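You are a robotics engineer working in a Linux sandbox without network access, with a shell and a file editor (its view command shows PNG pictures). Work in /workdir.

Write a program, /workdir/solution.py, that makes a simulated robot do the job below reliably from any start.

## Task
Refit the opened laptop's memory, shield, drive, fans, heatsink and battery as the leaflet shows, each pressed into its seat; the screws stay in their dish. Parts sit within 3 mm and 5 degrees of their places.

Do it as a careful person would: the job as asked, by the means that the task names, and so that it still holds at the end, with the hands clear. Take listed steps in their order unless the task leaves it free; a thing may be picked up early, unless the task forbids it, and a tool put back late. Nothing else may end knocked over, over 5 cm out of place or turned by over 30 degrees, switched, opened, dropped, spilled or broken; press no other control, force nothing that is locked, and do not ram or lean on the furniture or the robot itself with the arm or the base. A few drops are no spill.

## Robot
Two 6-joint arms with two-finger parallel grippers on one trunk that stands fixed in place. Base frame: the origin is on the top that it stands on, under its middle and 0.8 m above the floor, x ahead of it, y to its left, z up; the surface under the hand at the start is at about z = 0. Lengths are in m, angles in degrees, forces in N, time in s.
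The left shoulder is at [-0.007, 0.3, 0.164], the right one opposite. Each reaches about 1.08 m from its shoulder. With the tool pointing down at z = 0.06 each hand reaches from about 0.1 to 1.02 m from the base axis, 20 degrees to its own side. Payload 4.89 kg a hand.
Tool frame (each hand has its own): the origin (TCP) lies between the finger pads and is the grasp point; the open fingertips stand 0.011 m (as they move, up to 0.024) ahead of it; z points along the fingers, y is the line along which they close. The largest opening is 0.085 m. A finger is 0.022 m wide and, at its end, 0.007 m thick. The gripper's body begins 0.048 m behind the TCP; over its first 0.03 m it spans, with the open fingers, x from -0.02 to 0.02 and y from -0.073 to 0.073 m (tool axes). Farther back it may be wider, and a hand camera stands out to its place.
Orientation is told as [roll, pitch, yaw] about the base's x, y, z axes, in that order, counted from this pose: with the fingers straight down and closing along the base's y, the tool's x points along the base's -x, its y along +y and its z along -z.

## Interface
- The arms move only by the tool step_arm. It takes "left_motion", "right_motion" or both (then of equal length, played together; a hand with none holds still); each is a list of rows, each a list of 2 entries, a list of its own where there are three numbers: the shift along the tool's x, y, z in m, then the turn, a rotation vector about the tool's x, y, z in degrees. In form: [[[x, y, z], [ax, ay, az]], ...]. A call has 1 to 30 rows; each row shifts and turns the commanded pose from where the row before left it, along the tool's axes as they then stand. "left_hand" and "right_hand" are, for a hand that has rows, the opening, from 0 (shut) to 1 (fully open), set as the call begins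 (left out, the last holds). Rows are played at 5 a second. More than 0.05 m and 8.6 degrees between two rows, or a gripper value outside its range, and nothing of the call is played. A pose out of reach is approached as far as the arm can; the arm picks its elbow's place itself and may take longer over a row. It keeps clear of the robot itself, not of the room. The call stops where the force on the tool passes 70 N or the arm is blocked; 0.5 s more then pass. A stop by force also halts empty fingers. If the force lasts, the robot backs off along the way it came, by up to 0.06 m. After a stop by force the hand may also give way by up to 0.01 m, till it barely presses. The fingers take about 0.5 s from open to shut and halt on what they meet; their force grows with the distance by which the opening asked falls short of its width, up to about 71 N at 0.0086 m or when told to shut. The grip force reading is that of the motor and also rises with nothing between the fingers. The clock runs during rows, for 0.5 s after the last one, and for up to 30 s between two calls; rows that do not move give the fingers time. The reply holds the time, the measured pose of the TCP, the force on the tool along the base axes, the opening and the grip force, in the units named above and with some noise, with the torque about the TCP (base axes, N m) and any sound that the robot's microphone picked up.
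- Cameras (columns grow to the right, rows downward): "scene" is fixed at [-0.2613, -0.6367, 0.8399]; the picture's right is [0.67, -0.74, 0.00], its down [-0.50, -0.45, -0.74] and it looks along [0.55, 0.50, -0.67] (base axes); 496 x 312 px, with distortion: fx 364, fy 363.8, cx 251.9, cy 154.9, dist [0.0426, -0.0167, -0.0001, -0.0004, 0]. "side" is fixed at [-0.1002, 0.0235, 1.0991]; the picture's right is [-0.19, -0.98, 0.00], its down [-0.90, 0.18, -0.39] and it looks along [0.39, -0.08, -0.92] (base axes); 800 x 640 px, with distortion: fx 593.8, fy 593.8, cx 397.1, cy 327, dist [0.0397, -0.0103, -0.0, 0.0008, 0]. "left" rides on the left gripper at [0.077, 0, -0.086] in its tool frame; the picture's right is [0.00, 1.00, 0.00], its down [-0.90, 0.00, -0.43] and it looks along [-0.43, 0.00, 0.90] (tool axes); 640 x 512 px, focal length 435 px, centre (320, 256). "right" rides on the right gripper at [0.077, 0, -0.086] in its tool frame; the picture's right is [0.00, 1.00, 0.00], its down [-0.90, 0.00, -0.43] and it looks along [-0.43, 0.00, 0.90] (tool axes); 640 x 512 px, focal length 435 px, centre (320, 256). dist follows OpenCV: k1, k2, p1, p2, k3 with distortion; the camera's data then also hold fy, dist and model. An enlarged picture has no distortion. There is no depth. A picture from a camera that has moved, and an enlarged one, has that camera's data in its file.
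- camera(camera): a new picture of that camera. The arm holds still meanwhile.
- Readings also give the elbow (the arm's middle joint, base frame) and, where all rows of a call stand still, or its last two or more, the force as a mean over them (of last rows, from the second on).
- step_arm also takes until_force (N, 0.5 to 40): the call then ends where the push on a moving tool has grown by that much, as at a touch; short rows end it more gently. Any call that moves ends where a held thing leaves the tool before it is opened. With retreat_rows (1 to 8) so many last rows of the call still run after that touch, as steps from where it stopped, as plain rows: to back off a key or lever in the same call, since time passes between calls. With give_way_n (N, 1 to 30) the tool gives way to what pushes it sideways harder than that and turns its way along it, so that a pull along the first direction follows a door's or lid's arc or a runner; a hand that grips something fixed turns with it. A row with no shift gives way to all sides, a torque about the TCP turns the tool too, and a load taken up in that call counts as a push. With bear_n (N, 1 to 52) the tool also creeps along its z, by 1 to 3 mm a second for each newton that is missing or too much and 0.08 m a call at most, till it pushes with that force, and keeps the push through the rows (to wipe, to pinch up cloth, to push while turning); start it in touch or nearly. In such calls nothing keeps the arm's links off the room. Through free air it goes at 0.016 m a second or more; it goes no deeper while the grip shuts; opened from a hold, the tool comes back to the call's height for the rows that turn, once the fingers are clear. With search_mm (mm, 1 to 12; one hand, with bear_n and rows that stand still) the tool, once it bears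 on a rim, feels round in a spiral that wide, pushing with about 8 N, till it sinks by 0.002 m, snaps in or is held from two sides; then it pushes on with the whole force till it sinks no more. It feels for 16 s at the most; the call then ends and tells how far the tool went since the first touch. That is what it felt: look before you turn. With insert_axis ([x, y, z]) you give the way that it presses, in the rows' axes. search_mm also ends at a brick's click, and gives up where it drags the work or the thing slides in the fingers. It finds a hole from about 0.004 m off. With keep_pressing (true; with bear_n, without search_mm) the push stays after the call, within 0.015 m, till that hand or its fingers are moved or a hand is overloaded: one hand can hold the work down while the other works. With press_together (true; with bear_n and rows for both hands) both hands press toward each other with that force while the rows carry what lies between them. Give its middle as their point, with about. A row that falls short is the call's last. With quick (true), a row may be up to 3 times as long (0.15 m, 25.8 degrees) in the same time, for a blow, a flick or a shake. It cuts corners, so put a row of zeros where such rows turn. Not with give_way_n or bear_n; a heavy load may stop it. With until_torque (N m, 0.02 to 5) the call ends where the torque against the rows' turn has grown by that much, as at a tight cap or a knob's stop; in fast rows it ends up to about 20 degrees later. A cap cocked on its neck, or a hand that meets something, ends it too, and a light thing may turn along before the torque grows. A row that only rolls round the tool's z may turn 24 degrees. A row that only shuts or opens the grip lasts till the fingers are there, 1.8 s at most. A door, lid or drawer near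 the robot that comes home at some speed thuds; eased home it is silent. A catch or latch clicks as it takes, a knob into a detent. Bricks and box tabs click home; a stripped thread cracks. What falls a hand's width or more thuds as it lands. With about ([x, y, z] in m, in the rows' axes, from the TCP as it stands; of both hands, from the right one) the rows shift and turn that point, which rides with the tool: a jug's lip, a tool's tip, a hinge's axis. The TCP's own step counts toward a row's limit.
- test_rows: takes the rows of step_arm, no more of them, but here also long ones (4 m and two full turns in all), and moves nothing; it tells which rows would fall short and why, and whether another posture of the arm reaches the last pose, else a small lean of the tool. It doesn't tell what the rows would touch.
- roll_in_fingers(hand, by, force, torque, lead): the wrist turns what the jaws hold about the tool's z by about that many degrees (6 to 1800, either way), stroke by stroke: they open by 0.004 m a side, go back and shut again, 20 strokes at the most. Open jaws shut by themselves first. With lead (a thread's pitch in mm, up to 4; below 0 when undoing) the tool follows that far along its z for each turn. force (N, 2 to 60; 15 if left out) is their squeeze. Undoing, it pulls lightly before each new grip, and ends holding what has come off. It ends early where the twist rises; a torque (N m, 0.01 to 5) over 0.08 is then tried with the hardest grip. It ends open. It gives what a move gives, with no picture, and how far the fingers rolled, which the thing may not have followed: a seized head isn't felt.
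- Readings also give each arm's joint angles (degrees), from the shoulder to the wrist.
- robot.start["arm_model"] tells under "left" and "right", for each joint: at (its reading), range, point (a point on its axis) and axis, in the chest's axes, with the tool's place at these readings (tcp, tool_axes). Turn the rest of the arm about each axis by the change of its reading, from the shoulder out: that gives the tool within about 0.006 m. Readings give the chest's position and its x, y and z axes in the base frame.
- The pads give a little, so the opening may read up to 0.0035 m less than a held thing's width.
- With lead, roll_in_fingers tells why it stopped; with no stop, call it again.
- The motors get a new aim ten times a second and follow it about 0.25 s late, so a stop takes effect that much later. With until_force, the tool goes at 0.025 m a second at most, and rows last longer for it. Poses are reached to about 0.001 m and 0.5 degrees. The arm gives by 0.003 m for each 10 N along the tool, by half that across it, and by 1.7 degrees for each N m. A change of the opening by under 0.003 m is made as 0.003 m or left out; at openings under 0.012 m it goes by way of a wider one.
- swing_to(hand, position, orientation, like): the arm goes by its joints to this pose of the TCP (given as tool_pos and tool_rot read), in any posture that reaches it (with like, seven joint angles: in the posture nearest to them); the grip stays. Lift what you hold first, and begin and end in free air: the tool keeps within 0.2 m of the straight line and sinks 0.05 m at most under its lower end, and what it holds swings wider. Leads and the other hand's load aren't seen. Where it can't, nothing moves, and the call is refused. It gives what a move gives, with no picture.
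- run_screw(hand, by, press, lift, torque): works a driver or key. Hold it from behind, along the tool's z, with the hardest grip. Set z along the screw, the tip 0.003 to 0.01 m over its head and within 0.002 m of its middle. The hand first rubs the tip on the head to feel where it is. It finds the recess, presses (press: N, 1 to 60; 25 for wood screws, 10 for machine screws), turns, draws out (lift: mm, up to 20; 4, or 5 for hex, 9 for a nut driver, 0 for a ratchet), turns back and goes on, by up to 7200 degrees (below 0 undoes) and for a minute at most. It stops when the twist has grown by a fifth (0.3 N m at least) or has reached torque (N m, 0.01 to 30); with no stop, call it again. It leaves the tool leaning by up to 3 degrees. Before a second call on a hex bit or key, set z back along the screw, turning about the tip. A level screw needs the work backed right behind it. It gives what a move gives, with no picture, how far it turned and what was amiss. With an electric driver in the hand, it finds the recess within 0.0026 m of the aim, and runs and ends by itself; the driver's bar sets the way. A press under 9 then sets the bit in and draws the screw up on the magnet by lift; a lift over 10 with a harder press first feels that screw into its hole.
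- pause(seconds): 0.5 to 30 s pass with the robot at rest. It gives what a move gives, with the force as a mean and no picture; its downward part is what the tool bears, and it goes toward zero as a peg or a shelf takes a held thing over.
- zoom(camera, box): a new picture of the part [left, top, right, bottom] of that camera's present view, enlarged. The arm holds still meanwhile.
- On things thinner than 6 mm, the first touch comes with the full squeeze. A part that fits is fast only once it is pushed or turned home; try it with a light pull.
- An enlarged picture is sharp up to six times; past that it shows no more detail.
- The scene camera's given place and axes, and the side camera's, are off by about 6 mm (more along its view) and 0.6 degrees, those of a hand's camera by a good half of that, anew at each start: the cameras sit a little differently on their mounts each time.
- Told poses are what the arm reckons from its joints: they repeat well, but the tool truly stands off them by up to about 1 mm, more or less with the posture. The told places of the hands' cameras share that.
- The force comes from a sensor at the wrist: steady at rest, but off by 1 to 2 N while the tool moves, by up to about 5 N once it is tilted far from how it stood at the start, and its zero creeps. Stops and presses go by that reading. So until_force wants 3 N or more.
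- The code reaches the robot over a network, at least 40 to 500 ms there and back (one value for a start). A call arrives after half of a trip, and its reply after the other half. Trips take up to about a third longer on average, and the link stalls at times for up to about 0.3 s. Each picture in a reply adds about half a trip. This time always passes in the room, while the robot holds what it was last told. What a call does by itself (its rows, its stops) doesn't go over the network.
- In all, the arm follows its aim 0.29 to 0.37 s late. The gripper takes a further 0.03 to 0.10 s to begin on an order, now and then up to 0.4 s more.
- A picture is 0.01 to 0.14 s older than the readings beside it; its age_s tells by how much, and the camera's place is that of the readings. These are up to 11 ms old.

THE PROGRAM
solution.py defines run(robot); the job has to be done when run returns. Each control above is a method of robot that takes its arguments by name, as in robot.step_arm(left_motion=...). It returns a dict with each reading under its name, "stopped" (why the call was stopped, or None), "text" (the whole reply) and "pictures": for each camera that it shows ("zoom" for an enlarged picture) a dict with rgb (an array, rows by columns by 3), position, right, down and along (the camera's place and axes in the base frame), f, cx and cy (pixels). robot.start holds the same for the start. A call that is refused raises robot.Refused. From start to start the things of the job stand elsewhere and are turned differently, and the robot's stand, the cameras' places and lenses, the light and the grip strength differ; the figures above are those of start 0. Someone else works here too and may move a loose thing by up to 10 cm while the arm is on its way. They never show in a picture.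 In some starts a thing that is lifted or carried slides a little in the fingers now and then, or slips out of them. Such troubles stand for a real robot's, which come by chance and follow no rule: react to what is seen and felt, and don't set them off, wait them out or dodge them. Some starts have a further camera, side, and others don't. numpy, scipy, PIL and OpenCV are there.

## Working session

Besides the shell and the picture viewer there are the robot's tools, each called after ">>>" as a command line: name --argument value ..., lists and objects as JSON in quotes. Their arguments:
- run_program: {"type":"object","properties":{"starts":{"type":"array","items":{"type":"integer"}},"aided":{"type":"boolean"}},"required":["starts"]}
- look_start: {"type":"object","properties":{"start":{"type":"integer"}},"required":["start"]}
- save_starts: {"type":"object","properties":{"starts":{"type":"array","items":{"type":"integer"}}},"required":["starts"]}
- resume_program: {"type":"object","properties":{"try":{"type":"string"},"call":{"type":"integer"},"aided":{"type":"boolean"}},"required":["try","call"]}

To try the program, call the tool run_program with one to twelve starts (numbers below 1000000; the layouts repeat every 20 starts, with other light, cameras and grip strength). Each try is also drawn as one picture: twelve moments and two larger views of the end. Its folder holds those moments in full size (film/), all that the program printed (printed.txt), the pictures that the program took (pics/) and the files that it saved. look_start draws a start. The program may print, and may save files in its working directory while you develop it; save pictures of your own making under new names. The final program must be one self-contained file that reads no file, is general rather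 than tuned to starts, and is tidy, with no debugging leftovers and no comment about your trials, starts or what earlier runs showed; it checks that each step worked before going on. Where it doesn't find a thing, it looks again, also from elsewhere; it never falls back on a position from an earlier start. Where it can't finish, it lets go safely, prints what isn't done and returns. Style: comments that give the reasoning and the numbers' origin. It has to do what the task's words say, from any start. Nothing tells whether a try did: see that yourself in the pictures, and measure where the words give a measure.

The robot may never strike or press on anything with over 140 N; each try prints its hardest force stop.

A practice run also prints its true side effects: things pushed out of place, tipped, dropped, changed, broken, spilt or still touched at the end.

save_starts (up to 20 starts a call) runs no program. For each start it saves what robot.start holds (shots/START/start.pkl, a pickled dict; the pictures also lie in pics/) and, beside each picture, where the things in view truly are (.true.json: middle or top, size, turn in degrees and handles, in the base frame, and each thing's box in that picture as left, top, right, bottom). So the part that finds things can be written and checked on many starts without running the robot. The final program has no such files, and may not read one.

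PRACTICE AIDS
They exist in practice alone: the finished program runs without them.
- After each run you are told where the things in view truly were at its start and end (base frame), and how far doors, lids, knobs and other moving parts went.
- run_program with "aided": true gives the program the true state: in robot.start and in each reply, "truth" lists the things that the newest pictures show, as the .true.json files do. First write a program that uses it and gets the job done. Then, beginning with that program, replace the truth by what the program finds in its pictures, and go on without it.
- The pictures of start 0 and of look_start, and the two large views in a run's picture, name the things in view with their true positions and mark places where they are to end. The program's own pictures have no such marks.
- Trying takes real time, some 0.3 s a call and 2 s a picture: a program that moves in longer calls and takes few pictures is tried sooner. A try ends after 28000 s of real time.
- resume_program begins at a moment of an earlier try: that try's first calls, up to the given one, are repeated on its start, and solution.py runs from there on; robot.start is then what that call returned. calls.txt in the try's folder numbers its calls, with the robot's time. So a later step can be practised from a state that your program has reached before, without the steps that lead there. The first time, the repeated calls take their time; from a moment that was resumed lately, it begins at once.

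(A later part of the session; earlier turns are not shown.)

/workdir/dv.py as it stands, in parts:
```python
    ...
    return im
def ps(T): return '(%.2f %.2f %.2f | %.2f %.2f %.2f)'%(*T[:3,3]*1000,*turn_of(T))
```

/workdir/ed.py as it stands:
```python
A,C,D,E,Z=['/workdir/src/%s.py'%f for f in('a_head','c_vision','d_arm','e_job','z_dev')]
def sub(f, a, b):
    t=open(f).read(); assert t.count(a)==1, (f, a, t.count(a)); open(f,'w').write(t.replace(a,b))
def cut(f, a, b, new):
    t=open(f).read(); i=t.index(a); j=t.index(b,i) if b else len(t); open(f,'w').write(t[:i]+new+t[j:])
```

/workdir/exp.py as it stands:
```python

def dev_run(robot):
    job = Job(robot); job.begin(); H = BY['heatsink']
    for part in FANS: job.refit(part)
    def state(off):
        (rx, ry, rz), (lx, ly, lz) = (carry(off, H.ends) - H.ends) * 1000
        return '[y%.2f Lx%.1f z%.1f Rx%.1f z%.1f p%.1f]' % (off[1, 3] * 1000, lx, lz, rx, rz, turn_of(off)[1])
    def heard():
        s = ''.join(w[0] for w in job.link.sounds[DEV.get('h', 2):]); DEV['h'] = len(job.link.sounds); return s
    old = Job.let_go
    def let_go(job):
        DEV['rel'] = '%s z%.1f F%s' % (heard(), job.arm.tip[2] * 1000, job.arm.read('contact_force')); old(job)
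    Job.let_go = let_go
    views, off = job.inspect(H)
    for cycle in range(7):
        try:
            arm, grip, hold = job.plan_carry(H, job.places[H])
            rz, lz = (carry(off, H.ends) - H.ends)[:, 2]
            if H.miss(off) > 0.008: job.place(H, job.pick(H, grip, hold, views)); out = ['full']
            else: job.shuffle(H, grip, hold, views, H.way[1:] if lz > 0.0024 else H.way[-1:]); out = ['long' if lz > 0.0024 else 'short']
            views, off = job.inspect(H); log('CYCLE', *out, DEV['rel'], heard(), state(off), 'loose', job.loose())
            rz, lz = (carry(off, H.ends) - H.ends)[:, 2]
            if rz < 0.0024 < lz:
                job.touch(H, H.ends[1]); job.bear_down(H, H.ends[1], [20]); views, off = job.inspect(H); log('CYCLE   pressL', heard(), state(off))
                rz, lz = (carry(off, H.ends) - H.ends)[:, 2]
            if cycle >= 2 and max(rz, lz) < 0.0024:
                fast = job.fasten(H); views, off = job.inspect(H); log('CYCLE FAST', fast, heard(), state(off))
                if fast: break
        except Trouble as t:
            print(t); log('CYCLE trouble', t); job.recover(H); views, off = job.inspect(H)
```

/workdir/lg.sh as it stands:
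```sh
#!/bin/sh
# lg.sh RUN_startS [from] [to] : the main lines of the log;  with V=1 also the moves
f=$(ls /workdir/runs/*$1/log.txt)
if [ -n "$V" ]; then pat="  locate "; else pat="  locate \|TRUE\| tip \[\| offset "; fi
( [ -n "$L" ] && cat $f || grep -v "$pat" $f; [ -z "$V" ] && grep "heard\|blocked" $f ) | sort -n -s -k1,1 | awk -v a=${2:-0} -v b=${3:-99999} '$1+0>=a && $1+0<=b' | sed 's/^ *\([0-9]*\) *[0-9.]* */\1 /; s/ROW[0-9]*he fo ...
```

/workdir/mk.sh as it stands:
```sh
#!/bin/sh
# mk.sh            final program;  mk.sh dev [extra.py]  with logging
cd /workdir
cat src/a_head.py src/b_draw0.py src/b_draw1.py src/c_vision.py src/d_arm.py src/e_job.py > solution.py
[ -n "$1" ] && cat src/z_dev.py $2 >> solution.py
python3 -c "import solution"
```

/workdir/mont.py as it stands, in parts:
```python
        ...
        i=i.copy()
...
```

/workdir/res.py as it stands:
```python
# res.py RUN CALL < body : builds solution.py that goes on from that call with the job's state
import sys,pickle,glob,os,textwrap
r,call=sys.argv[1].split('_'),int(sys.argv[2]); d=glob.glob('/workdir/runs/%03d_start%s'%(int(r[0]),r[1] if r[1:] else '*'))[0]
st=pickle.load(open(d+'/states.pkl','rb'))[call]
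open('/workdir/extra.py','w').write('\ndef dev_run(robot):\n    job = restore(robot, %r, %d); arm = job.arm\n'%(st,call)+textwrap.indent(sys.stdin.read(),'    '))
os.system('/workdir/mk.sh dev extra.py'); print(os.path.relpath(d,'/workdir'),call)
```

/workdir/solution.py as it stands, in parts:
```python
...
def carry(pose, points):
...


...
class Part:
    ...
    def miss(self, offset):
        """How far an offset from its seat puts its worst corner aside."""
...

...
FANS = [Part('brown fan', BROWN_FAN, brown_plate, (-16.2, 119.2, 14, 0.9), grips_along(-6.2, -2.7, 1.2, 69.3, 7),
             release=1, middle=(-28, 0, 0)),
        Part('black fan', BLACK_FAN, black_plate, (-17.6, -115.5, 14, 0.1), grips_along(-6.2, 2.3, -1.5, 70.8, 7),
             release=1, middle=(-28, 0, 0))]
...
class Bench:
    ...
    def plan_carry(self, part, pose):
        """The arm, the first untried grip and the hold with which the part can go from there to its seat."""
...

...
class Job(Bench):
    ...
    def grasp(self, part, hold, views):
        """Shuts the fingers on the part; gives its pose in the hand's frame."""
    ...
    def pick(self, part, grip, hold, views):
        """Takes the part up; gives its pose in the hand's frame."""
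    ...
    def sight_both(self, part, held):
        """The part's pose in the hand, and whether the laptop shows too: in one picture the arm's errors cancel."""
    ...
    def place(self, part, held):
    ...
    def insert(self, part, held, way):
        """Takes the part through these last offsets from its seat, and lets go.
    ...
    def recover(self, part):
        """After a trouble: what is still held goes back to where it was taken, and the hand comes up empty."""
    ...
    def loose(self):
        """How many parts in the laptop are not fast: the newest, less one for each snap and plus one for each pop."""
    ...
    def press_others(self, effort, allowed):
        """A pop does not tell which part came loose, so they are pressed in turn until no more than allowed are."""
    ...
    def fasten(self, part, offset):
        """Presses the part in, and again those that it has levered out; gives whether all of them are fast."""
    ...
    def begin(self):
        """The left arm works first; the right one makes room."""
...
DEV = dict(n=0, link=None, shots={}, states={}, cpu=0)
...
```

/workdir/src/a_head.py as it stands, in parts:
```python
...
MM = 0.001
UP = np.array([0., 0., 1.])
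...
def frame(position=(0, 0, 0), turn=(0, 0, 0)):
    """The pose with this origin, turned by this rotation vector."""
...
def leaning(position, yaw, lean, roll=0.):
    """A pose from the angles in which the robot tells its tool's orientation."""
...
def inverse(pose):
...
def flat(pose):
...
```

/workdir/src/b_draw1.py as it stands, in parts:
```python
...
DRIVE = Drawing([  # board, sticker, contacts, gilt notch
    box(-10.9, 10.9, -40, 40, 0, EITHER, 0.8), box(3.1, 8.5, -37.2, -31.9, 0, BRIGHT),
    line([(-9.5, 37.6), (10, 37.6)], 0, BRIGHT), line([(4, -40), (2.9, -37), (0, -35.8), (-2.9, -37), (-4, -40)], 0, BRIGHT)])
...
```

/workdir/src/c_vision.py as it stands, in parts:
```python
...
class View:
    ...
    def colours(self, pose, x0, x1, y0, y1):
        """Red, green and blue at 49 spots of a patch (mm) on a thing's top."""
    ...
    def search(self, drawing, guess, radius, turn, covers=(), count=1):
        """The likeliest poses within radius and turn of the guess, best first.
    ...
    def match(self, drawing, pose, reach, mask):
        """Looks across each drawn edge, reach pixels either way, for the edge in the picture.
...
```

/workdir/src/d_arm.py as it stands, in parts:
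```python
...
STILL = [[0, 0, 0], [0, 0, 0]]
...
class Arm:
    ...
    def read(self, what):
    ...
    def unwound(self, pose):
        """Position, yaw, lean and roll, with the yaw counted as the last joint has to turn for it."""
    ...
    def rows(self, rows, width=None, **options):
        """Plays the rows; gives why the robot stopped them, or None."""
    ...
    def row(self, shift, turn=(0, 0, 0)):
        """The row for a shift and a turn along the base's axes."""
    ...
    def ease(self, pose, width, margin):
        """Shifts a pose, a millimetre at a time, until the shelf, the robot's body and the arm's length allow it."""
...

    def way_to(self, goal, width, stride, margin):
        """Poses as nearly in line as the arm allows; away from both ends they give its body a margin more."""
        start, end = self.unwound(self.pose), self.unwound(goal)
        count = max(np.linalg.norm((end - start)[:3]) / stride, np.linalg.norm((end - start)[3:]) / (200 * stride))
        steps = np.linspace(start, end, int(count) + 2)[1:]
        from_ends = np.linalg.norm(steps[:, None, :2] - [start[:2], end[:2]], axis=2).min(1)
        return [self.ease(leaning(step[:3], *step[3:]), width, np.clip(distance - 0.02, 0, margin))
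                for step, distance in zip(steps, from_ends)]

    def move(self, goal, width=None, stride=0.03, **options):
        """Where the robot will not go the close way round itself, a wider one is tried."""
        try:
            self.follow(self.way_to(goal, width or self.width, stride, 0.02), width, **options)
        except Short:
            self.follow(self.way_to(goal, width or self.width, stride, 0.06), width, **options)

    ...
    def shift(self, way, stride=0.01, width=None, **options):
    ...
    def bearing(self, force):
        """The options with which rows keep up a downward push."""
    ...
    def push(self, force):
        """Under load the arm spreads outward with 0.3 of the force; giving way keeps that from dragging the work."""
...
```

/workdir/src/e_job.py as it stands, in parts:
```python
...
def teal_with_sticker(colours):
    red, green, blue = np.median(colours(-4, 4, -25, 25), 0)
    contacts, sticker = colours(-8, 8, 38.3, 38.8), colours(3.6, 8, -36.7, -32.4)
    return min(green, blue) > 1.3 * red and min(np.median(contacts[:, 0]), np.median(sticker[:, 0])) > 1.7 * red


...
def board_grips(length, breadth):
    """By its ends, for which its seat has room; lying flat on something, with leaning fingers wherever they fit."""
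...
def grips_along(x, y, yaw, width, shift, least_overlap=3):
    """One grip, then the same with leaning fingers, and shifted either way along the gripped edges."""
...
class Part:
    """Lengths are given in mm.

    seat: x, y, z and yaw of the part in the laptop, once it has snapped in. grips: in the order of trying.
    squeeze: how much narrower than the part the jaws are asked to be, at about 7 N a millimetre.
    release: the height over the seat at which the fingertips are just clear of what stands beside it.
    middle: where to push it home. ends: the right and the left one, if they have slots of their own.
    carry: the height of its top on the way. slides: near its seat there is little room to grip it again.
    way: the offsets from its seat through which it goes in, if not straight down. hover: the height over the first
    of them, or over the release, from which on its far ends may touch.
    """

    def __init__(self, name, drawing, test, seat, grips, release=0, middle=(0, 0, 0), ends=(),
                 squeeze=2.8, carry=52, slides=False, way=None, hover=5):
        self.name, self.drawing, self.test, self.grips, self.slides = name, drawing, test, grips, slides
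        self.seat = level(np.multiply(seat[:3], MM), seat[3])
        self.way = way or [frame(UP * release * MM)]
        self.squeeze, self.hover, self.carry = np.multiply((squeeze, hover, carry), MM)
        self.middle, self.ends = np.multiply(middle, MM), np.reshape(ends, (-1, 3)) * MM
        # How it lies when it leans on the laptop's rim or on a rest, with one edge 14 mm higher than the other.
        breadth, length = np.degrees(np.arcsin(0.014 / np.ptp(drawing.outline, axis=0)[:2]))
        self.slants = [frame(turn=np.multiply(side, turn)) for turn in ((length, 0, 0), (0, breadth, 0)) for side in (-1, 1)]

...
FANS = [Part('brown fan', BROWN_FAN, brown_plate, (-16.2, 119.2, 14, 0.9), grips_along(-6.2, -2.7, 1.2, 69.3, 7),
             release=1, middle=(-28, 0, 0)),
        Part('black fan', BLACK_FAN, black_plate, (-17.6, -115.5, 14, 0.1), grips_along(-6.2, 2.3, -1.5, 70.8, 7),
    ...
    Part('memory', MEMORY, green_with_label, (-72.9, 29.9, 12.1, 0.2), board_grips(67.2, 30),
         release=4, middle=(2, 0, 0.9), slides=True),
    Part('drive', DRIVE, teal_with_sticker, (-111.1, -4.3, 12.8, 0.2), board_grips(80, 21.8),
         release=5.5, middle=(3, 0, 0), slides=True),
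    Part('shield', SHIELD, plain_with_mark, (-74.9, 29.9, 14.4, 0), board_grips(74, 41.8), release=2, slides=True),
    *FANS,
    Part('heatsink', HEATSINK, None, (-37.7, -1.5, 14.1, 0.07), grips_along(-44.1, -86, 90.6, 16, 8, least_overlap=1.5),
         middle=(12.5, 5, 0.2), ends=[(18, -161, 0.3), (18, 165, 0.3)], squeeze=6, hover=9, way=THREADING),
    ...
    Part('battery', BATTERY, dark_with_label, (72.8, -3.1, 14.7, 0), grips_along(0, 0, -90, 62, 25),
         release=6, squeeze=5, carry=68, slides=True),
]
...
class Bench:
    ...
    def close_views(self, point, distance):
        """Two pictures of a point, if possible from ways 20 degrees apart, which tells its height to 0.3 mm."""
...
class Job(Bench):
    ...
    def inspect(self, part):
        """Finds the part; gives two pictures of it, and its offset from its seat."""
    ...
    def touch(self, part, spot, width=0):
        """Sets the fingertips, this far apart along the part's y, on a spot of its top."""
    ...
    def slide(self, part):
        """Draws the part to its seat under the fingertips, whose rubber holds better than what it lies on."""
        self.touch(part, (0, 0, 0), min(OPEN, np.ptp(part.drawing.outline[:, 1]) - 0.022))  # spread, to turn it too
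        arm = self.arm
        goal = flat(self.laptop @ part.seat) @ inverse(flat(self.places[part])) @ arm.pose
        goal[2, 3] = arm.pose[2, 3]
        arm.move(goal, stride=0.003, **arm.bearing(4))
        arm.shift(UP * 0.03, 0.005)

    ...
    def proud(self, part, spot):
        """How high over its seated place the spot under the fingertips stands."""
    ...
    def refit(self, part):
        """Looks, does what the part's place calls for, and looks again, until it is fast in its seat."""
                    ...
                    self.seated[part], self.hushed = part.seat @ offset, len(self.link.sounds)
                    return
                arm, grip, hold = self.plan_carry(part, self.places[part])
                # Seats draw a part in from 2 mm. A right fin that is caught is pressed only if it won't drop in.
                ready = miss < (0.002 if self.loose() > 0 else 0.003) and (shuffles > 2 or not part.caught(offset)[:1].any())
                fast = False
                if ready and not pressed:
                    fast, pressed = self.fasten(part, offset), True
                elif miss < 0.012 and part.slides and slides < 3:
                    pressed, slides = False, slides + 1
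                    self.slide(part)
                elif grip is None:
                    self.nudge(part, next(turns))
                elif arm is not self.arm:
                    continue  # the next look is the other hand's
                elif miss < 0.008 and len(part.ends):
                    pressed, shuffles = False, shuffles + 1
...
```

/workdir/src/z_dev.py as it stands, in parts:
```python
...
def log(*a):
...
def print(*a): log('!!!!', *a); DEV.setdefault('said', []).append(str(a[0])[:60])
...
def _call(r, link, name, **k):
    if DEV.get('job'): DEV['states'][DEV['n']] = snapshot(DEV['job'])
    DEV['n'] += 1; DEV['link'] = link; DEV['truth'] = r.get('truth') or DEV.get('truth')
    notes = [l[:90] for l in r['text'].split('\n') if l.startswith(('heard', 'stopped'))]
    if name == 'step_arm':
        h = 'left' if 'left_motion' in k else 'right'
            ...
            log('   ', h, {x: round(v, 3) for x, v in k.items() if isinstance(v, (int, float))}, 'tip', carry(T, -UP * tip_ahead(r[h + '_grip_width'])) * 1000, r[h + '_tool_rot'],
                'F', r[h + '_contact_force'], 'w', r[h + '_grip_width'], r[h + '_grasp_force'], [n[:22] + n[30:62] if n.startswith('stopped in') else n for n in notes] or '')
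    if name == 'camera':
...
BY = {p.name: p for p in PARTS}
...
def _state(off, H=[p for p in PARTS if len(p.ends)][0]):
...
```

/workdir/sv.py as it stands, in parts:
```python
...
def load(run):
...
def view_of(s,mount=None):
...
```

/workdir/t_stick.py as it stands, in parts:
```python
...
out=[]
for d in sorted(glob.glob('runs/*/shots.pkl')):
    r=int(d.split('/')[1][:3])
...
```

View /workdir/v/a.png

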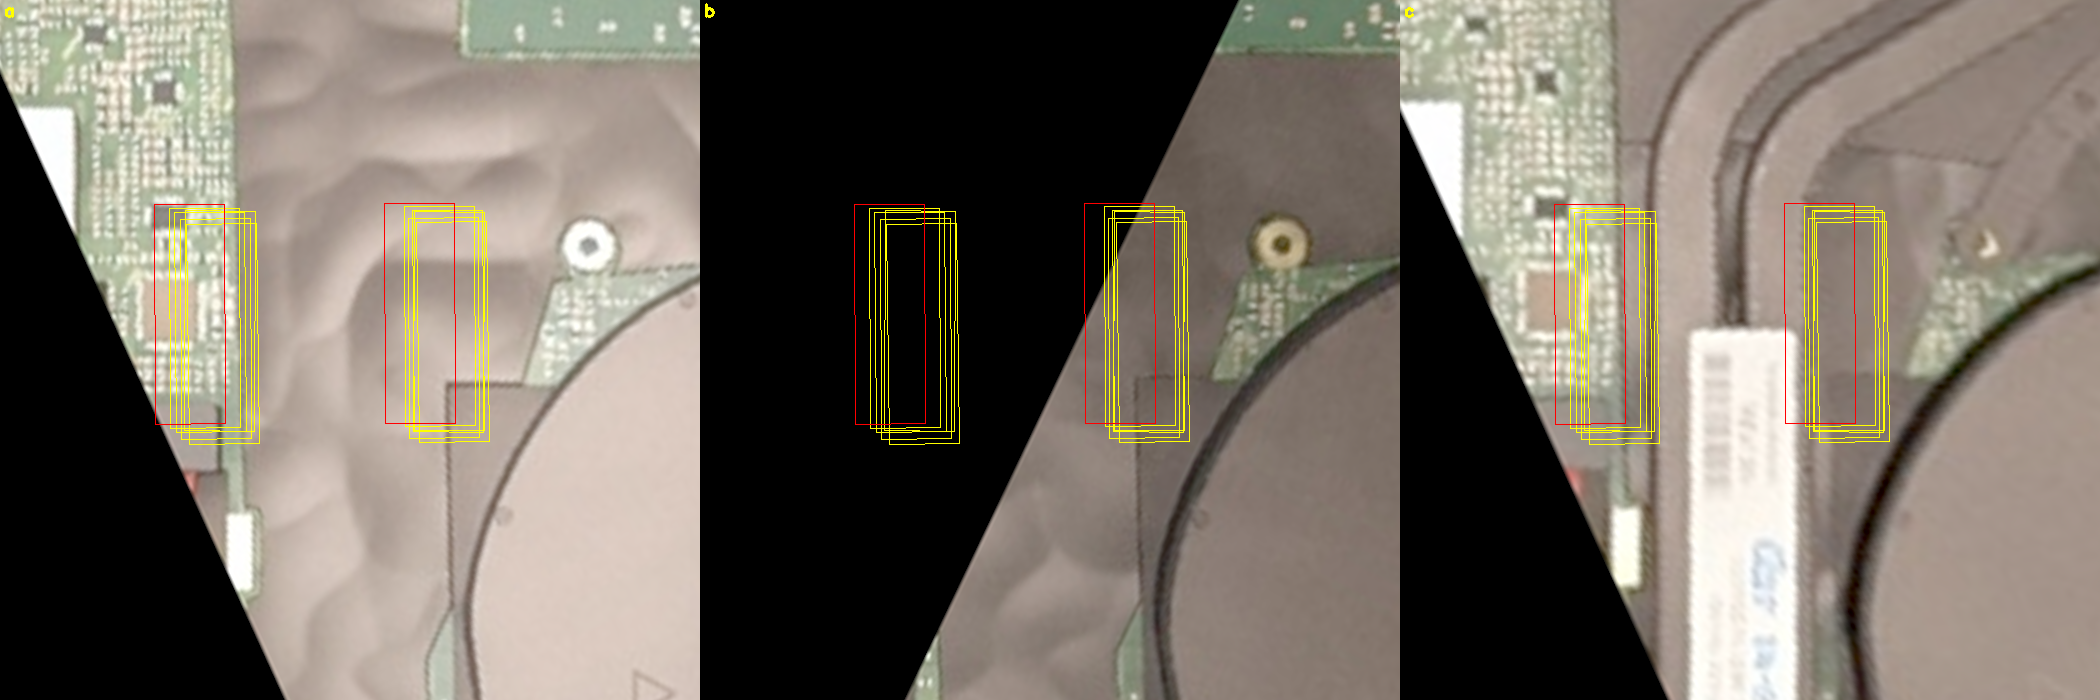

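```bash
cd /workdir && python3 - <<'EOF'
from ed import *
sub(E,"""    contacts, sticker = colours(-8, 8, 38.3, 38.8), colours(3.6, 8, -36.7, -32.4)
    return min(green, blue) > 1.3 * red and min(np.median(contacts[:, 0]), np.median(sticker[:, 0])) > 1.7 * red
""","""    contacts, sticker = (np.median(colours(*patch)[:, 0]) for patch in ((-8, 8, 38.3, 38.8), (3.6, 8, -36.7, -32.4)))
    return min(green, blue) > 1.3 * red and contacts > 1.5 * red and sticker > 1.9 * red
""")
sub(E,"grips_along(-44.1, -86, 90.6, 16, 8,","grips_along(-44.1, -82, 90.6, 16, 8,")
sub(E,"""    release: the height over the seat at which the fingertips are just clear of what stands beside it.
""","""    release: the offset from its seat at which it is let go, with the fingertips just clear of what stands beside it.
""")
sub(E,"seat, grips, release=0, middle","seat, grips, release=(0, 0, 0), middle")
sub(E,"[frame(UP * release * MM)]","[frame(np.multiply(release, MM))]")
t=open(E).read()
t=t.replace("release=1, middle","release=(0, 0, 1), middle").replace("release=4, middle","release=(0, 0, 4), middle").replace("release=5.5, middle","release=(0.8, 0, 5.5), middle").replace("board_grips(74, 41.8), release=2, slides=True)","board_grips(74, 41.8),\n         release=(0, 0, 2), slides=True)").replace("release=6, squeeze","release=(0, 0, 6), squeeze")
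t=t.replace("    Part('drive', DRIVE","    # The drive's seat is flush with the laptop's rim, on which it would hang; so it is aimed a little wide of that.\n    Part('drive', DRIVE")
open(E,'w').write(t)
sub(E,"goal = flat(self.laptop @ part.seat) @ inverse(flat","goal = flat(self.laptop @ part.seat @ part.way[-1]) @ inverse(flat")
sub(E,"elif miss < 0.012 and part.slides and slides < 3:","elif part.slides and slides < 3 and miss < (0.012 if grip else 0.03):")
sub(D,'''    def way_to(self, goal, width, stride, margin):
        """Poses as nearly in line as the arm allows; away from both ends they give its body a margin more."""
        start, end = self.unwound(self.pose), self.unwound(goal)
        count = max(np.linalg.norm((end - start)[:3]) / stride, np.linalg.norm((end - start)[3:]) / (200 * stride))
        steps = np.linspace(start, end, int(count) + 2)[1:]
        from_ends = np.linalg.norm(steps[:, None, :2] - [start[:2], end[:2]], axis=2).min(1)
        return [self.ease(leaning(step[:3], *step[3:]), width, np.clip(distance - 0.02, 0, margin))
                for step, distance in zip(steps, from_ends)]
''','''    def way_to(self, goal, width, stride, margin, near):
        """Poses as nearly in line as the arm allows; unless they are near an end, they give its body a margin more."""
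        start, end = self.unwound(self.pose), self.unwound(goal)
        scale = np.repeat([1, 0.005], 3)  # a degree counts as 5 mm
        count = np.linalg.norm(((end - start) * scale).reshape(2, 3), axis=1).max() / stride
        steps = np.linspace(start, end, int(count) + 2)[1:]
        from_ends = np.linalg.norm(np.delete((steps[:, None] - [start, end]) * scale, 2, axis=2), axis=2).min(1)
        return [self.ease(leaning(step[:3], *step[3:]), width, np.clip(distance - near, 0, margin))
                for step, distance in zip(steps, from_ends)]
''')
sub(D,"stride, 0.02), width, **options)","stride, 0.02, 0.02), width, **options)")
sub(D,"stride, 0.06), width, **options)","stride, 0.06, 0), width, **options)")
sub(Z,"[n[:22] + n[30:62] if n.startswith('stopped in') else n for n in notes]","[n[:22] + n[30:62] if n.startswith('stopped in') and 'changed' in n else n for n in notes]")
sub(Z,"notes = [l[:90] for","notes = [l[:200] for")
EOF
cat > t_stick3.py <<'EOF'
import sv,dv,glob,pickle,re
from dv import *
R=[]
for d in sorted(glob.glob('runs/*/shots.pkl')):
    r=int(d.split('/')[1][:3])
    if r<64: continue
    S=None
    for l in open(d[:-9]+'log.txt'):
        m=re.search(r'spot drive (\d+) \((.*?)\)',l)
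        if m:
            S=S or pickle.load(open(d,'rb')); x=np.array(m[2].replace('|','').split(),float); p=frame(x[:3]*MM,x[3:]); s=S[int(m[1])]
            later=[q['mount'] for n,q in S.items() if n<=int(l.split()[0]) and q['arm']==s['arm']][-1]
            v=sv.view_of(s,later); red=np.median(v.colours(p,-4,4,-25,25),0)
            R.append((np.median(v.colours(p,3.6,8,-36.7,-32.4)[:,0])/red[0],np.median(v.colours(p,-8,8,38.3,38.8)[:,0])/red[0],min(red[1:])/red[0],d[5:-10],m[1]))
R.sort(); print(len(R))
for r in R[:16]: print('%.2f %.2f %.2f'%r[:3],*r[3:])
print(np.percentile([r[:3] for r in R if r[0]>1.9],[0,5,50],axis=0))
EOF
python3 t_stick3.py
python3 res.py 98_48 342 <<'EOF'
v = job.close_views(job.places[BY['drive']][:3, 3], 0.19); log('at', ps(arm.pose))
job.tried.clear()
job.refit(BY['drive'])
EOF
```

```text
52
1.00 3.30 1.70 089_start4 128
1.02 1.52 1.31 085_start21 437
1.03 1.59 1.31 085_start21 328
1.03 1.59 1.31 085_start21 219
1.03 1.53 1.31 085_start21 334
1.03 1.57 1.31 085_start21 643
1.05 1.63 1.35 098_start42 19
1.14 1.54 1.34 098_start42 153
1.30 1.62 1.45 085_start21 225
1.42 1.89 1.79 098_start48 91
2.34 2.34 1.62 089_start3 16
2.45 3.69 1.63 089_start5 146
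2.55 2.38 1.61 098_start46 16
2.65 2.20 1.67 089_start0 127
2.66 2.49 1.69 083_start20 16
2.69 2.54 1.54 083_start23 16
[[2.337 2.204 1.434]
 [2.554 2.337 1.58 ]
 [2.929 2.615 1.709]]
runs/098_start48 342
```

>>> resume_program --try "runs/098_start48" --call 342 --aided true

```text
start 48: the program ran to its end; ended at 857 s after 94 calls; force stops 0; side effects: none; picture: runs/100_start48/film.png
truly, at the start (base frame, m): memory module middle [0.229, 0.121, 0.016], turned -90.0 degrees; memory shield middle [0.163, 0.122, 0.013], turned -90.0 degrees; teal ssd middle [0.196, 0.026, 0.016], turned 0.0 degrees; brown cooling fan middle [0.186, 0.319, 0.018], turned -90.0 degrees; black cooling fan middle [0.189, 0.228, 0.018], turned -90.0 degrees; heatsink middle [0.336, 0.181, 0.016], turned -90.0 degrees; laptop battery middle [0.474, -0.43, 0.005], turned -90.0 degrees; bit magnetiser middle [0.435, -0.021, 0.01], turned -90.0 degrees; laptop leaflet middle [0.585, -0.059, 0.133], turned -90.0 degrees; red screwdriver middle [0.33, -0.062, 0.007], turned 98.0 degrees; laptop parts rest middle [0.259, 0.176, 0.008], turned -90.0 degrees; white antenna lead middle [0.271, -0.104, 0.005], turned to 0.0 degrees (shut 0.0, open 150.0); drive tester middle [0.59, -0.66, 0.012], turned -90.0 degrees; test button middle [0.584, -0.693, 0.026], slid to -0.0 (shut 0.0, open 0.002); nylon spudger middle [0.38, -0.634, 0.003], turned 87.0 degrees; right fan wheel middle [0.197, 0.221, 0.018], turned to -0.0 degrees (shut 0.0, open 360.0)
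truly, at the end (base frame, m): memory module middle [0.227, -0.269, 0.012], turned -90.0 degrees; memory shield middle [0.163, 0.122, 0.013], turned -90.0 degrees; teal ssd middle [0.189, -0.304, 0.012], turned -90.0 degrees; brown cooling fan middle [0.186, 0.319, 0.018], turned -90.0 degrees; black cooling fan middle [0.189, 0.228, 0.018], turned -90.0 degrees; heatsink middle [0.336, 0.181, 0.016], turned -90.0 degrees; laptop battery middle [0.474, -0.43, 0.005], turned -90.0 degrees; opened laptop middle [0.298, -0.3, 0.012], turned -90.0 degrees; backlight connector latch middle [0.315, -0.339, 0.012], turned to -0.0 degrees (shut 0.0, open 90.0); sensor connector latch middle [0.315, -0.35, 0.012], turned to -0.0 degrees (shut 0.0, open 90.0); keyboard connector latch middle [0.315, -0.314, 0.012], turned to -0.0 degrees (shut 0.0, open 90.0); laptop lid middle [0.299, -0.3, 0.003], turned to -0.0 degrees (shut 0.0, open 135.0); backlight ribbon cable middle [0.326, -0.339, 0.01], turned to -0.0 degrees (shut 0.0, open 50.0); usb board connector latch middle [0.314, -0.38, 0.012], turned to -0.0 degrees (shut 0.0, open 90.0); sensor ribbon cable middle [0.327, -0.35, 0.01], turned to -0.0 degrees (shut 0.0, open 50.0); keyboard ribbon cable middle [0.338, -0.314, 0.009], turned to -0.0 degrees (shut 0.0, open 50.0)
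truly, parts that move: white antenna lead turns from 0 (shut) to 150 (open) degrees: 0 at the start, 0 to 0 on the way, 0 at the end; test button slides from 0 (shut) to 2 (open) mm: -0 at the start, -0 to -0 on the way, -0 at the end; right fan wheel turns from 0 (shut) to 360 (open) degrees: -0 at the start, -0 to -0 on the way, -0 at the end; laptop lid turns from 0 (shut) to 135 (open) degrees: -0 at the start, -0 to -0 on the way, -0 at the end; keyboard connector latch turns from 0 (shut) to 90 (open) degrees: -0 at the start, -0 to -0 on the way, -0 at the end; touchpad connector latch turns from 0 (shut) to 90 (open) degrees: -0 at the start, -0 to -0 on the way, -0 at the end; backlight connector latch turns from 0 (shut) to 90 (open) degrees: -0 at the start, -0 to -0 on the way, -0 at the end; sensor connector latch turns from 0 (shut) to 90 (open) degrees: -0 at the start, -0 to -0 on the way, -0 at the end
real 191 s; 2 troubles; ss 2 seated
```

```bash
cd /workdir && ./lg.sh 100_start48 | grep -v "spot\|calib" | cut -c1-120 | head -30; cat > rubs.txt <<'EOF'
H = BY['heatsink']
def rub(end, variant):
    job.touch(H, end); arm = job.arm; out = ['%.1f' % (job.proud(H, end) * 1000)]; n0 = len(job.link.sounds)
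    def note(s=None): out.append('%.1f%s' % (job.proud(H, end) * 1000, '!' + s[:150] if s else ''))
    axes = job.laptop[:3, :3]; w = np.sign(end[1])
    if variant == 'press':
        arm.push(20); note(); arm.push(10); arm.push(2); note()
    elif variant == 'search':
        r = job.link.call('step_arm', **{arm.name + '_motion': [STILL] * 3}, search_mm=3, **arm.bearing(15)); note(r['stopped']); log('   TEXT', [l for l in r['text'].split('\n') if not re.match(r'(left|right|chest|time)', l)]); arm.push(2); note()
    else:
        for dx, dy in ((0, 2), (2, 0), (-4, 0), (2, -4), (2, 0), (-4, 0), (2, 2)):
            s = arm.rows([arm.row(axes @ (dx * MM / 2, w * dy * MM / 2, 0))] * 2 + [STILL] * 2, **arm.bearing(variant)); note(s)
            if job.proud(H, end) < 0.0015: break
        arm.push(2); note()
    arm.shift(UP * 0.03, 0.005)
    views, off = job.inspect(H)
    log('CYCLE   rub', 'L' if w > 0 else 'R', variant, *out, ''.join(x[0] for x in job.link.sounds[n0:]), _state(off))
    return views, off
EOF
(cat rubs.txt; echo "rub(H.ends[0], 'search')") | python3 res.py 98_49 449
```

```text
346 at (206.70 -286.20 117.80 | 2.75 -11.88 25.02)
354 INSPECT drive left (8.20 11.04 1.58 | -3.49 -5.24 179.41)
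354 >> pick drive grip 0 at (-102.94 6.77 14.38 | -3.48 -5.26 179.61)
360 !!!! drive: the fingers find no room beside the drive
367 INSPECT drive left (8.43 11.02 1.31 | -3.42 -4.97 179.46)
367 >> pick drive grip 1 at (-102.71 6.74 14.11 | -3.42 -4.99 179.66)
375 !!!! drive: the fingers find no room beside the drive
382 INSPECT drive left (8.53 10.98 1.58 | -3.23 -4.81 179.47)
382 >> pick drive grip 2 at (-102.61 6.71 14.38 | -3.23 -4.83 179.67)
394 >> place drive
418 INSPECT drive left (0.17 -0.12 1.29 | -0.31 -0.78 0.00)
424 left dn tip [ 192.46 -304.34 12.93] [-0.1, 0.1, 0.1] F [-0.5, 0.2, 0.7] w 0.0 39.9 ['heard: snap', 'touch']
431 PRESSED drive 0 proud 0.13 loose 0 left 0.5 t:12.91['snap'] 10:12.69 25:12.53 52:12.23 25:12.39 10:12.57 2:12.75 
436 INSPECT drive left (0.25 -0.10 0.13 | -0.28 -0.59 0.02)
436 ==== SEATED drive (0.25 -0.10 0.13 | -0.28 -0.59 0.02)
runs/098_start49 449
```

>>> resume_program --try "runs/098_start49" --call 449 --aided true

```text
start 49: the program ran to its end; ended at 908 s after 29 calls; force stops 0; side effects: none; picture: runs/101_start49/film.png
truly, at the start (base frame, m): memory module middle [0.235, 0.12, 0.016], turned -90.0 degrees; memory shield middle [0.17, 0.12, 0.013], turned -90.0 degrees; teal ssd middle [0.203, 0.025, 0.016], turned 0.0 degrees; brown cooling fan middle [0.191, 0.317, 0.018], turned -90.0 degrees; black cooling fan middle [0.195, 0.227, 0.018], turned -90.0 degrees; heatsink middle [0.342, 0.181, 0.016], turned -90.0 degrees; laptop battery middle [0.474, -0.43, 0.005], turned -90.0 degrees; bit magnetiser middle [0.435, -0.021, 0.01], turned -90.0 degrees; laptop parts rest middle [0.265, 0.175, 0.008], turned -90.0 degrees; red screwdriver middle [0.33, -0.062, 0.007], turned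 98.0 degrees; laptop leaflet middle [0.581, -0.048, 0.133], turned -92.0 degrees; right fan wheel middle [0.203, 0.22, 0.018], turned to -0.0 degrees (shut 0.0, open 360.0); white antenna lead middle [0.271, -0.104, 0.005], turned to 0.0 degrees (shut 0.0, open 150.0); left fan wheel middle [0.203, 0.32, 0.018], turned to 0.0 degrees (shut 0.0, open 360.0); drive tester middle [0.59, -0.66, 0.012], turned -90.0 degrees; test button middle [0.584, -0.693, 0.026], slid to -0.0 (shut 0.0, open 0.002)
truly, at the end (base frame, m): memory module middle [0.227, -0.269, 0.012], turned -90.0 degrees; memory shield middle [0.224, -0.269, 0.012], turned -90.0 degrees; teal ssd middle [0.189, -0.303, 0.012], turned -90.0 degrees; brown cooling fan middle [0.271, -0.183, 0.011], turned -90.0 degrees; black cooling fan middle [0.274, -0.408, 0.011], turned -91.0 degrees; heatsink middle [0.261, -0.3, 0.013], turned -90.0 degrees; laptop battery middle [0.474, -0.43, 0.005], turned -90.0 degrees; opened laptop middle [0.298, -0.3, 0.012], turned -90.0 degrees; keyboard connector latch middle [0.314, -0.314, 0.012], turned to -0.0 degrees (shut 0.0, open 90.0); blue precision screwdriver middle [0.152, -0.287, 0.011], turned 1.0 degrees; backlight connector latch middle [0.315, -0.339, 0.012], turned to -0.0 degrees (shut 0.0, open 90.0); sensor connector latch middle [0.315, -0.35, 0.012], turned to -0.0 degrees (shut 0.0, open 90.0); laptop lid middle [0.299, -0.3, 0.003], turned to -0.0 degrees (shut 0.0, open 135.0); touchpad connector latch middle [0.314, -0.276, 0.012], turned to -0.0 degrees (shut 0.0, open 90.0); backlight ribbon cable middle [0.326, -0.339, 0.01], turned to -0.0 degrees (shut 0.0, open 50.0); usb board connector latch middle [0.314, -0.379, 0.012], turned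 to -0.0 degrees (shut 0.0, open 90.0)
truly, parts that move: right fan wheel turns from 0 (shut) to 360 (open) degrees: -0 at the start, -0.1 to 0.4 on the way, 0.2 at the end; white antenna lead turns from 0 (shut) to 150 (open) degrees: 0 at the start, 0 to 0 on the way, 0 at the end; left fan wheel turns from 0 (shut) to 360 (open) degrees: 0 at the start, -0.2 to 0.4 on the way, -0 at the end; test button slides from 0 (shut) to 2 (open) mm: -0 at the start, -0 to -0 on the way, -0 at the end; tweezers leg turns from 0 (shut) to 3 (open) degrees: -0 at the start, -0 to -0 on the way, -0 at the end; audio board ribbon cable turns from 0 (shut) to 50 (open) degrees: -0 at the start, -0 to -0 on the way, -0 at the end; keyboard connector latch turns from 0 (shut) to 90 (open) degrees: -0 at the start, -0 to -0 on the way, -0 at the end; keyboard ribbon cable turns from 0 (shut) to 50 (open) degrees: -0 at the start, -0 to -0 on the way, 0 at the end
real 60 s; 0 troubles; ssssspspspspp 5 seated
```

```bash
cd /workdir && grep -v "locate\|TRUE" runs/101_*/log.txt | cut -c1-500; (cat rubs.txt; echo "rub(H.ends[0], 8)") | python3 res.py 98_49 449
```

```text
460  866.8     right {'until_force': 3.5} tip [ 269.01 -461.79   25.06] [0.2, 7.9, -0.5] F [-0.4, 0.7, 0.8] w 0.0 49.9 
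462  869.8     right {'until_force': 3.5} tip [ 268.11 -462.12   21.96] [0.2, 7.9, 0.0] F [0.4, 0.3, 2.1] w 0.0 49.3 ['stopped in row 6 (righ the force on the tool changed b']
463  873.2     right {'search_mm': 3, 'bear_n': 15} tip [ 267.85 -462.32   17.15] [0.2, 7.8, 0.1] F [-0.4, 1.8, 4.2] w 0.0 52.7 ['heard: pop', 'stopped in row 3 (right hand): it sank and bears again, or is held from two sides; the commanded pose is now the measured one']
463  873.2    TEXT ['the right tool went since the first touch: [-0.0003, -0.0005, -0.0043]', 'heard: pop', 'stopped in row 3 (right hand): it sank and bears again, or is held from two sides; the commanded pose is now the measured one']
464  875.6     right {'give_way_n': 2, 'bear_n': 2} tip [ 267.91 -462.32   17.46] [0.2, 7.9, 0.0] F [-0.9, 0.8, 1.0] w 0.0 52.5 
478  908.1  INSPECT heatsink left (-0.41 -0.15 1.60 | 0.47 0.34 0.02)
478  908.1 HSTATE [y-0.15 Lx-0.5 z2.8 Rx-0.3 z0.2 p0.3] loose 3 pspspspp
478  908.1 CYCLE   rub R search 6.0 1.2!stopped in row 3 (right hand): it sank and bears again, or is held from two sides; the commanded pose is now the measured one 1.5 p [y-0.15 Lx-0.5 z2.8 Rx-0.3 z0.2 p0.3]
runs/098_start49 449
```

>>> resume_program --try "runs/098_start49" --call 449 --aided true

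```text
start 49: the program ran to its end; ended at 908 s after 30 calls; force stops 0; side effects: none; picture: runs/102_start49/film.png
truly, at the start (base frame, m): memory module middle [0.235, 0.12, 0.016], turned -90.0 degrees; memory shield middle [0.17, 0.12, 0.013], turned -90.0 degrees; teal ssd middle [0.203, 0.025, 0.016], turned 0.0 degrees; brown cooling fan middle [0.191, 0.317, 0.018], turned -90.0 degrees; black cooling fan middle [0.195, 0.227, 0.018], turned -90.0 degrees; heatsink middle [0.342, 0.181, 0.016], turned -90.0 degrees; laptop battery middle [0.474, -0.43, 0.005], turned -90.0 degrees; bit magnetiser middle [0.435, -0.021, 0.01], turned -90.0 degrees; laptop parts rest middle [0.265, 0.175, 0.008], turned -90.0 degrees; red screwdriver middle [0.33, -0.062, 0.007], turned 98.0 degrees; laptop leaflet middle [0.581, -0.048, 0.133], turned -92.0 degrees; right fan wheel middle [0.203, 0.22, 0.018], turned to -0.0 degrees (shut 0.0, open 360.0); white antenna lead middle [0.271, -0.104, 0.005], turned to 0.0 degrees (shut 0.0, open 150.0); left fan wheel middle [0.203, 0.32, 0.018], turned to 0.0 degrees (shut 0.0, open 360.0); drive tester middle [0.59, -0.66, 0.012], turned -90.0 degrees; test button middle [0.584, -0.693, 0.026], slid to -0.0 (shut 0.0, open 0.002)
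truly, at the end (base frame, m): memory shield middle [0.224, -0.269, 0.012], turned -90.0 degrees; teal ssd middle [0.189, -0.303, 0.012], turned -90.0 degrees; brown cooling fan middle [0.271, -0.183, 0.011], turned -90.0 degrees; black cooling fan middle [0.274, -0.408, 0.011], turned -91.0 degrees; heatsink middle [0.261, -0.3, 0.013], turned -90.0 degrees; laptop battery middle [0.474, -0.43, 0.005], turned -90.0 degrees; opened laptop middle [0.298, -0.3, 0.012], turned -90.0 degrees; keyboard connector latch middle [0.314, -0.314, 0.012], turned to -0.0 degrees (shut 0.0, open 90.0); blue precision screwdriver middle [0.152, -0.287, 0.011], turned 1.0 degrees; backlight connector latch middle [0.315, -0.339, 0.012], turned to -0.0 degrees (shut 0.0, open 90.0); sensor connector latch middle [0.315, -0.35, 0.012], turned to -0.0 degrees (shut 0.0, open 90.0); laptop lid middle [0.299, -0.3, 0.003], turned to -0.0 degrees (shut 0.0, open 135.0); touchpad connector latch middle [0.314, -0.276, 0.012], turned to -0.0 degrees (shut 0.0, open 90.0); backlight ribbon cable middle [0.326, -0.339, 0.01], turned to -0.0 degrees (shut 0.0, open 50.0); usb board connector latch middle [0.314, -0.379, 0.012], turned to -0.0 degrees (shut 0.0, open 90.0); sensor ribbon cable middle [0.327, -0.35, 0.01], turned to -0.0 degrees (shut 0.0, open 50.0)
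truly, parts that move: right fan wheel turns from 0 (shut) to 360 (open) degrees: -0 at the start, -0 to 0.2 on the way, 0.2 at the end; white antenna lead turns from 0 (shut) to 150 (open) degrees: 0 at the start, 0 to 0 on the way, 0 at the end; left fan wheel turns from 0 (shut) to 360 (open) degrees: 0 at the start, 0 to 0 on the way, -0 at the end; test button slides from 0 (shut) to 2 (open) mm: -0 at the start, -0 to -0 on the way, -0 at the end; keyboard connector latch turns from 0 (shut) to 90 (open) degrees: -0 at the start, -0 to -0 on the way, -0 at the end; backlight connector latch turns from 0 (shut) to 90 (open) degrees: -0 at the start, -0 to -0 on the way, -0 at the end; sensor connector latch turns from 0 (shut) to 90 (open) degrees: -0 at the start, -0 to -0 on the way, -0 at the end; laptop lid turns from 0 (shut) to 135 (open) degrees: -0 at the start, -0 to -0 on the way, -0 at the end
real 55 s; 0 troubles; ssssspspspsp 5 seated
```

```bash
cd /workdir && grep -v "locate\|TRUE" runs/102_*/log.txt | cut -c1-300
```

```text
460  867.0     right {'until_force': 3.5} tip [ 269.11 -462.07   25.06] [0.3, 7.9, -0.1] F [0.7, 1.1, 1.3] w 0.0 49.4 
462  870.2     right {'until_force': 3.5} tip [ 267.86 -462.08   21.96] [-0.2, 8.0, -0.1] F [0.2, -0.1, 2.0] w 0.0 52.2 ['stopped in row 7 (righ the force on the tool changed b']
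463  871.7     right {'bear_n': 8} tip [ 267.76 -464.57   19.46] [-0.2, 8.0, -0.2] F [0.2, 0.5, 0.4] w 0.0 49.3 
464  873.3     right {'bear_n': 8} tip [ 269.56 -464.88   17.16] [-0.2, 8.0, -0.1] F [-3.0, 2.1, 7.2] w 0.0 52.7 
465  875.6     right {'give_way_n': 2, 'bear_n': 2} tip [ 269.51 -464.17   17.66] [0.3, 7.9, -0.1] F [-0.7, 0.1, 2.0] w 0.0 49.1 
479  907.8  INSPECT heatsink left (-0.53 0.07 1.57 | 0.43 0.19 -0.09)
479  907.8 HSTATE [y0.07 Lx-0.3 z2.8 Rx-0.8 z0.3 p0.2] loose 2 pspspsp
479  907.8 CYCLE   rub R 8 6.0 3.5 1.2 1.7  [y0.07 Lx-0.3 z2.8 Rx-0.8 z0.3 p0.2]
```

```bash
cd /workdir && python3 - <<'EOF'
import textwrap
body = open('rubs.txt').read().replace("; log('   TEXT', [l for l in r['text'].split('\\n') if not re.match(r'(left|right|chest|time)', l)])", "; out.append(''.join(l.split(':')[1] for l in r['text'].split('\\n') if 'went since' in l))").replace("'!' + s[:150]", "'!' + s[26:110]")
body += '''
job.begin()
for part in FANS: job.refit(part)
rng = np.random.default_rng(int(robot.start['pictures']['left']['rgb'].sum()) % 100000)
def heard():
    s = ''.join(w[0] for w in job.link.sounds[DEV.get('h', 2):]); DEV['h'] = len(job.link.sounds); return s
H.way = [frame((0, 0.3 * MM, 0)) @ step for step in H.way]
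variants = itertools.cycle(['search', 8][::rng.choice([-1, 1])])
views, off = job.inspect(H)
for cycle in range(7):
    try:
        arm, grip, hold = job.plan_carry(H, job.places[H])
        if arm is not job.arm:
            views, off = job.inspect(H); arm, grip, hold = job.plan_carry(H, job.places[H])
        if H.miss(off) > 0.008: job.place(H, job.pick(H, grip, hold, views)); out = ['full']
        else:
            aside = rng.choice([-0.4, 0, 0.3]); out = ['long%.1f' % aside]
            job.grip = grip; held = job.grasp(H, hold, views); job.taken = None
            job.insert(H, job.sight_both(H, held)[0], [frame((0, aside * MM, 0)) @ step for step in H.way[1:]])
        views, off = job.inspect(H); log('CYCLE', *out, heard(), _state(off), 'loose', job.loose())
        for tries in range(3):
            caught = (carry(off, H.ends) - H.ends)[:, 2] > [0.0023, 0.003]
            if not caught.any() or H.miss(off) > 0.004: break
            views, off = rub(H.ends[1 if caught[1] else 0], next(variants)); heard()
        caught = (carry(off, H.ends) - H.ends)[:, 2] > [0.0023, 0.003]
        if cycle >= 4 and not caught.any():
            fast = job.fasten(H, off); views, off = job.inspect(H); log('CYCLE FAST', fast, heard(), _state(off))
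            if fast: break
        elif job.loose() > 1:
            job.press_others(1, 1); log('CYCLE   fans', heard(), job.loose()); views, off = job.inspect(H)
    except Trouble as t:
        print(t); log('CYCLE trouble', t); job.recover(H); views, off = job.inspect(H)
'''
open('exp.py','w').write('\ndef dev_run(robot):\n    job = Job(robot)\n'+textwrap.indent(body,'    '))
EOF
./mk.sh dev exp.py && python3 -m py_compile solution.py && tail -62 solution.py | head -30
```

```text
    rng = np.random.default_rng(seed + int(robot.start['pictures']['left']['rgb'].sum()) % 100000); counts = dict(counts)
    old = Job.approach
    def approach(job, part, held):
        if counts.get(part.name):
            counts[part.name] -= 1
            DEV['drop'] = rng.uniform(*span) * np.linalg.norm((job.laptop @ part.seat - job.arm.pose @ held)[:2, 3])
        try: return old(job, part, held)
        finally: DEV['drop'] = None
    Job.approach = approach

def dev_run(robot):
    job = Job(robot)
    H = BY['heatsink']
    def rub(end, variant):
        job.touch(H, end); arm = job.arm; out = ['%.1f' % (job.proud(H, end) * 1000)]; n0 = len(job.link.sounds)
        def note(s=None): out.append('%.1f%s' % (job.proud(H, end) * 1000, '!' + s[26:110] if s else ''))
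        axes = job.laptop[:3, :3]; w = np.sign(end[1])
        if variant == 'press':
            arm.push(20); note(); arm.push(10); arm.push(2); note()
        elif variant == 'search':
            r = job.link.call('step_arm', **{arm.name + '_motion': [STILL] * 3}, search_mm=3, **arm.bearing(15)); note(r['stopped']); out.append(''.join(l.split(':')[1] for l in r['text'].split('\n') if 'went since' in l)); arm.push(2); note()
        else:
            for dx, dy in ((0, 2), (2, 0), (-4, 0), (2, -4), (2, 0), (-4, 0), (2, 2)):
                s = arm.rows([arm.row(axes @ (dx * MM / 2, w * dy * MM / 2, 0))] * 2 + [STILL] * 2, **arm.bearing(variant)); note(s)
                if job.proud(H, end) < 0.0015: break
            arm.push(2); note()
        arm.shift(UP * 0.03, 0.005)
        views, off = job.inspect(H)
        log('CYCLE   rub', 'L' if w > 0 else 'R', variant, *out, ''.join(x[0] for x in job.link.sounds[n0:]), _state(off))
        return views, off
```

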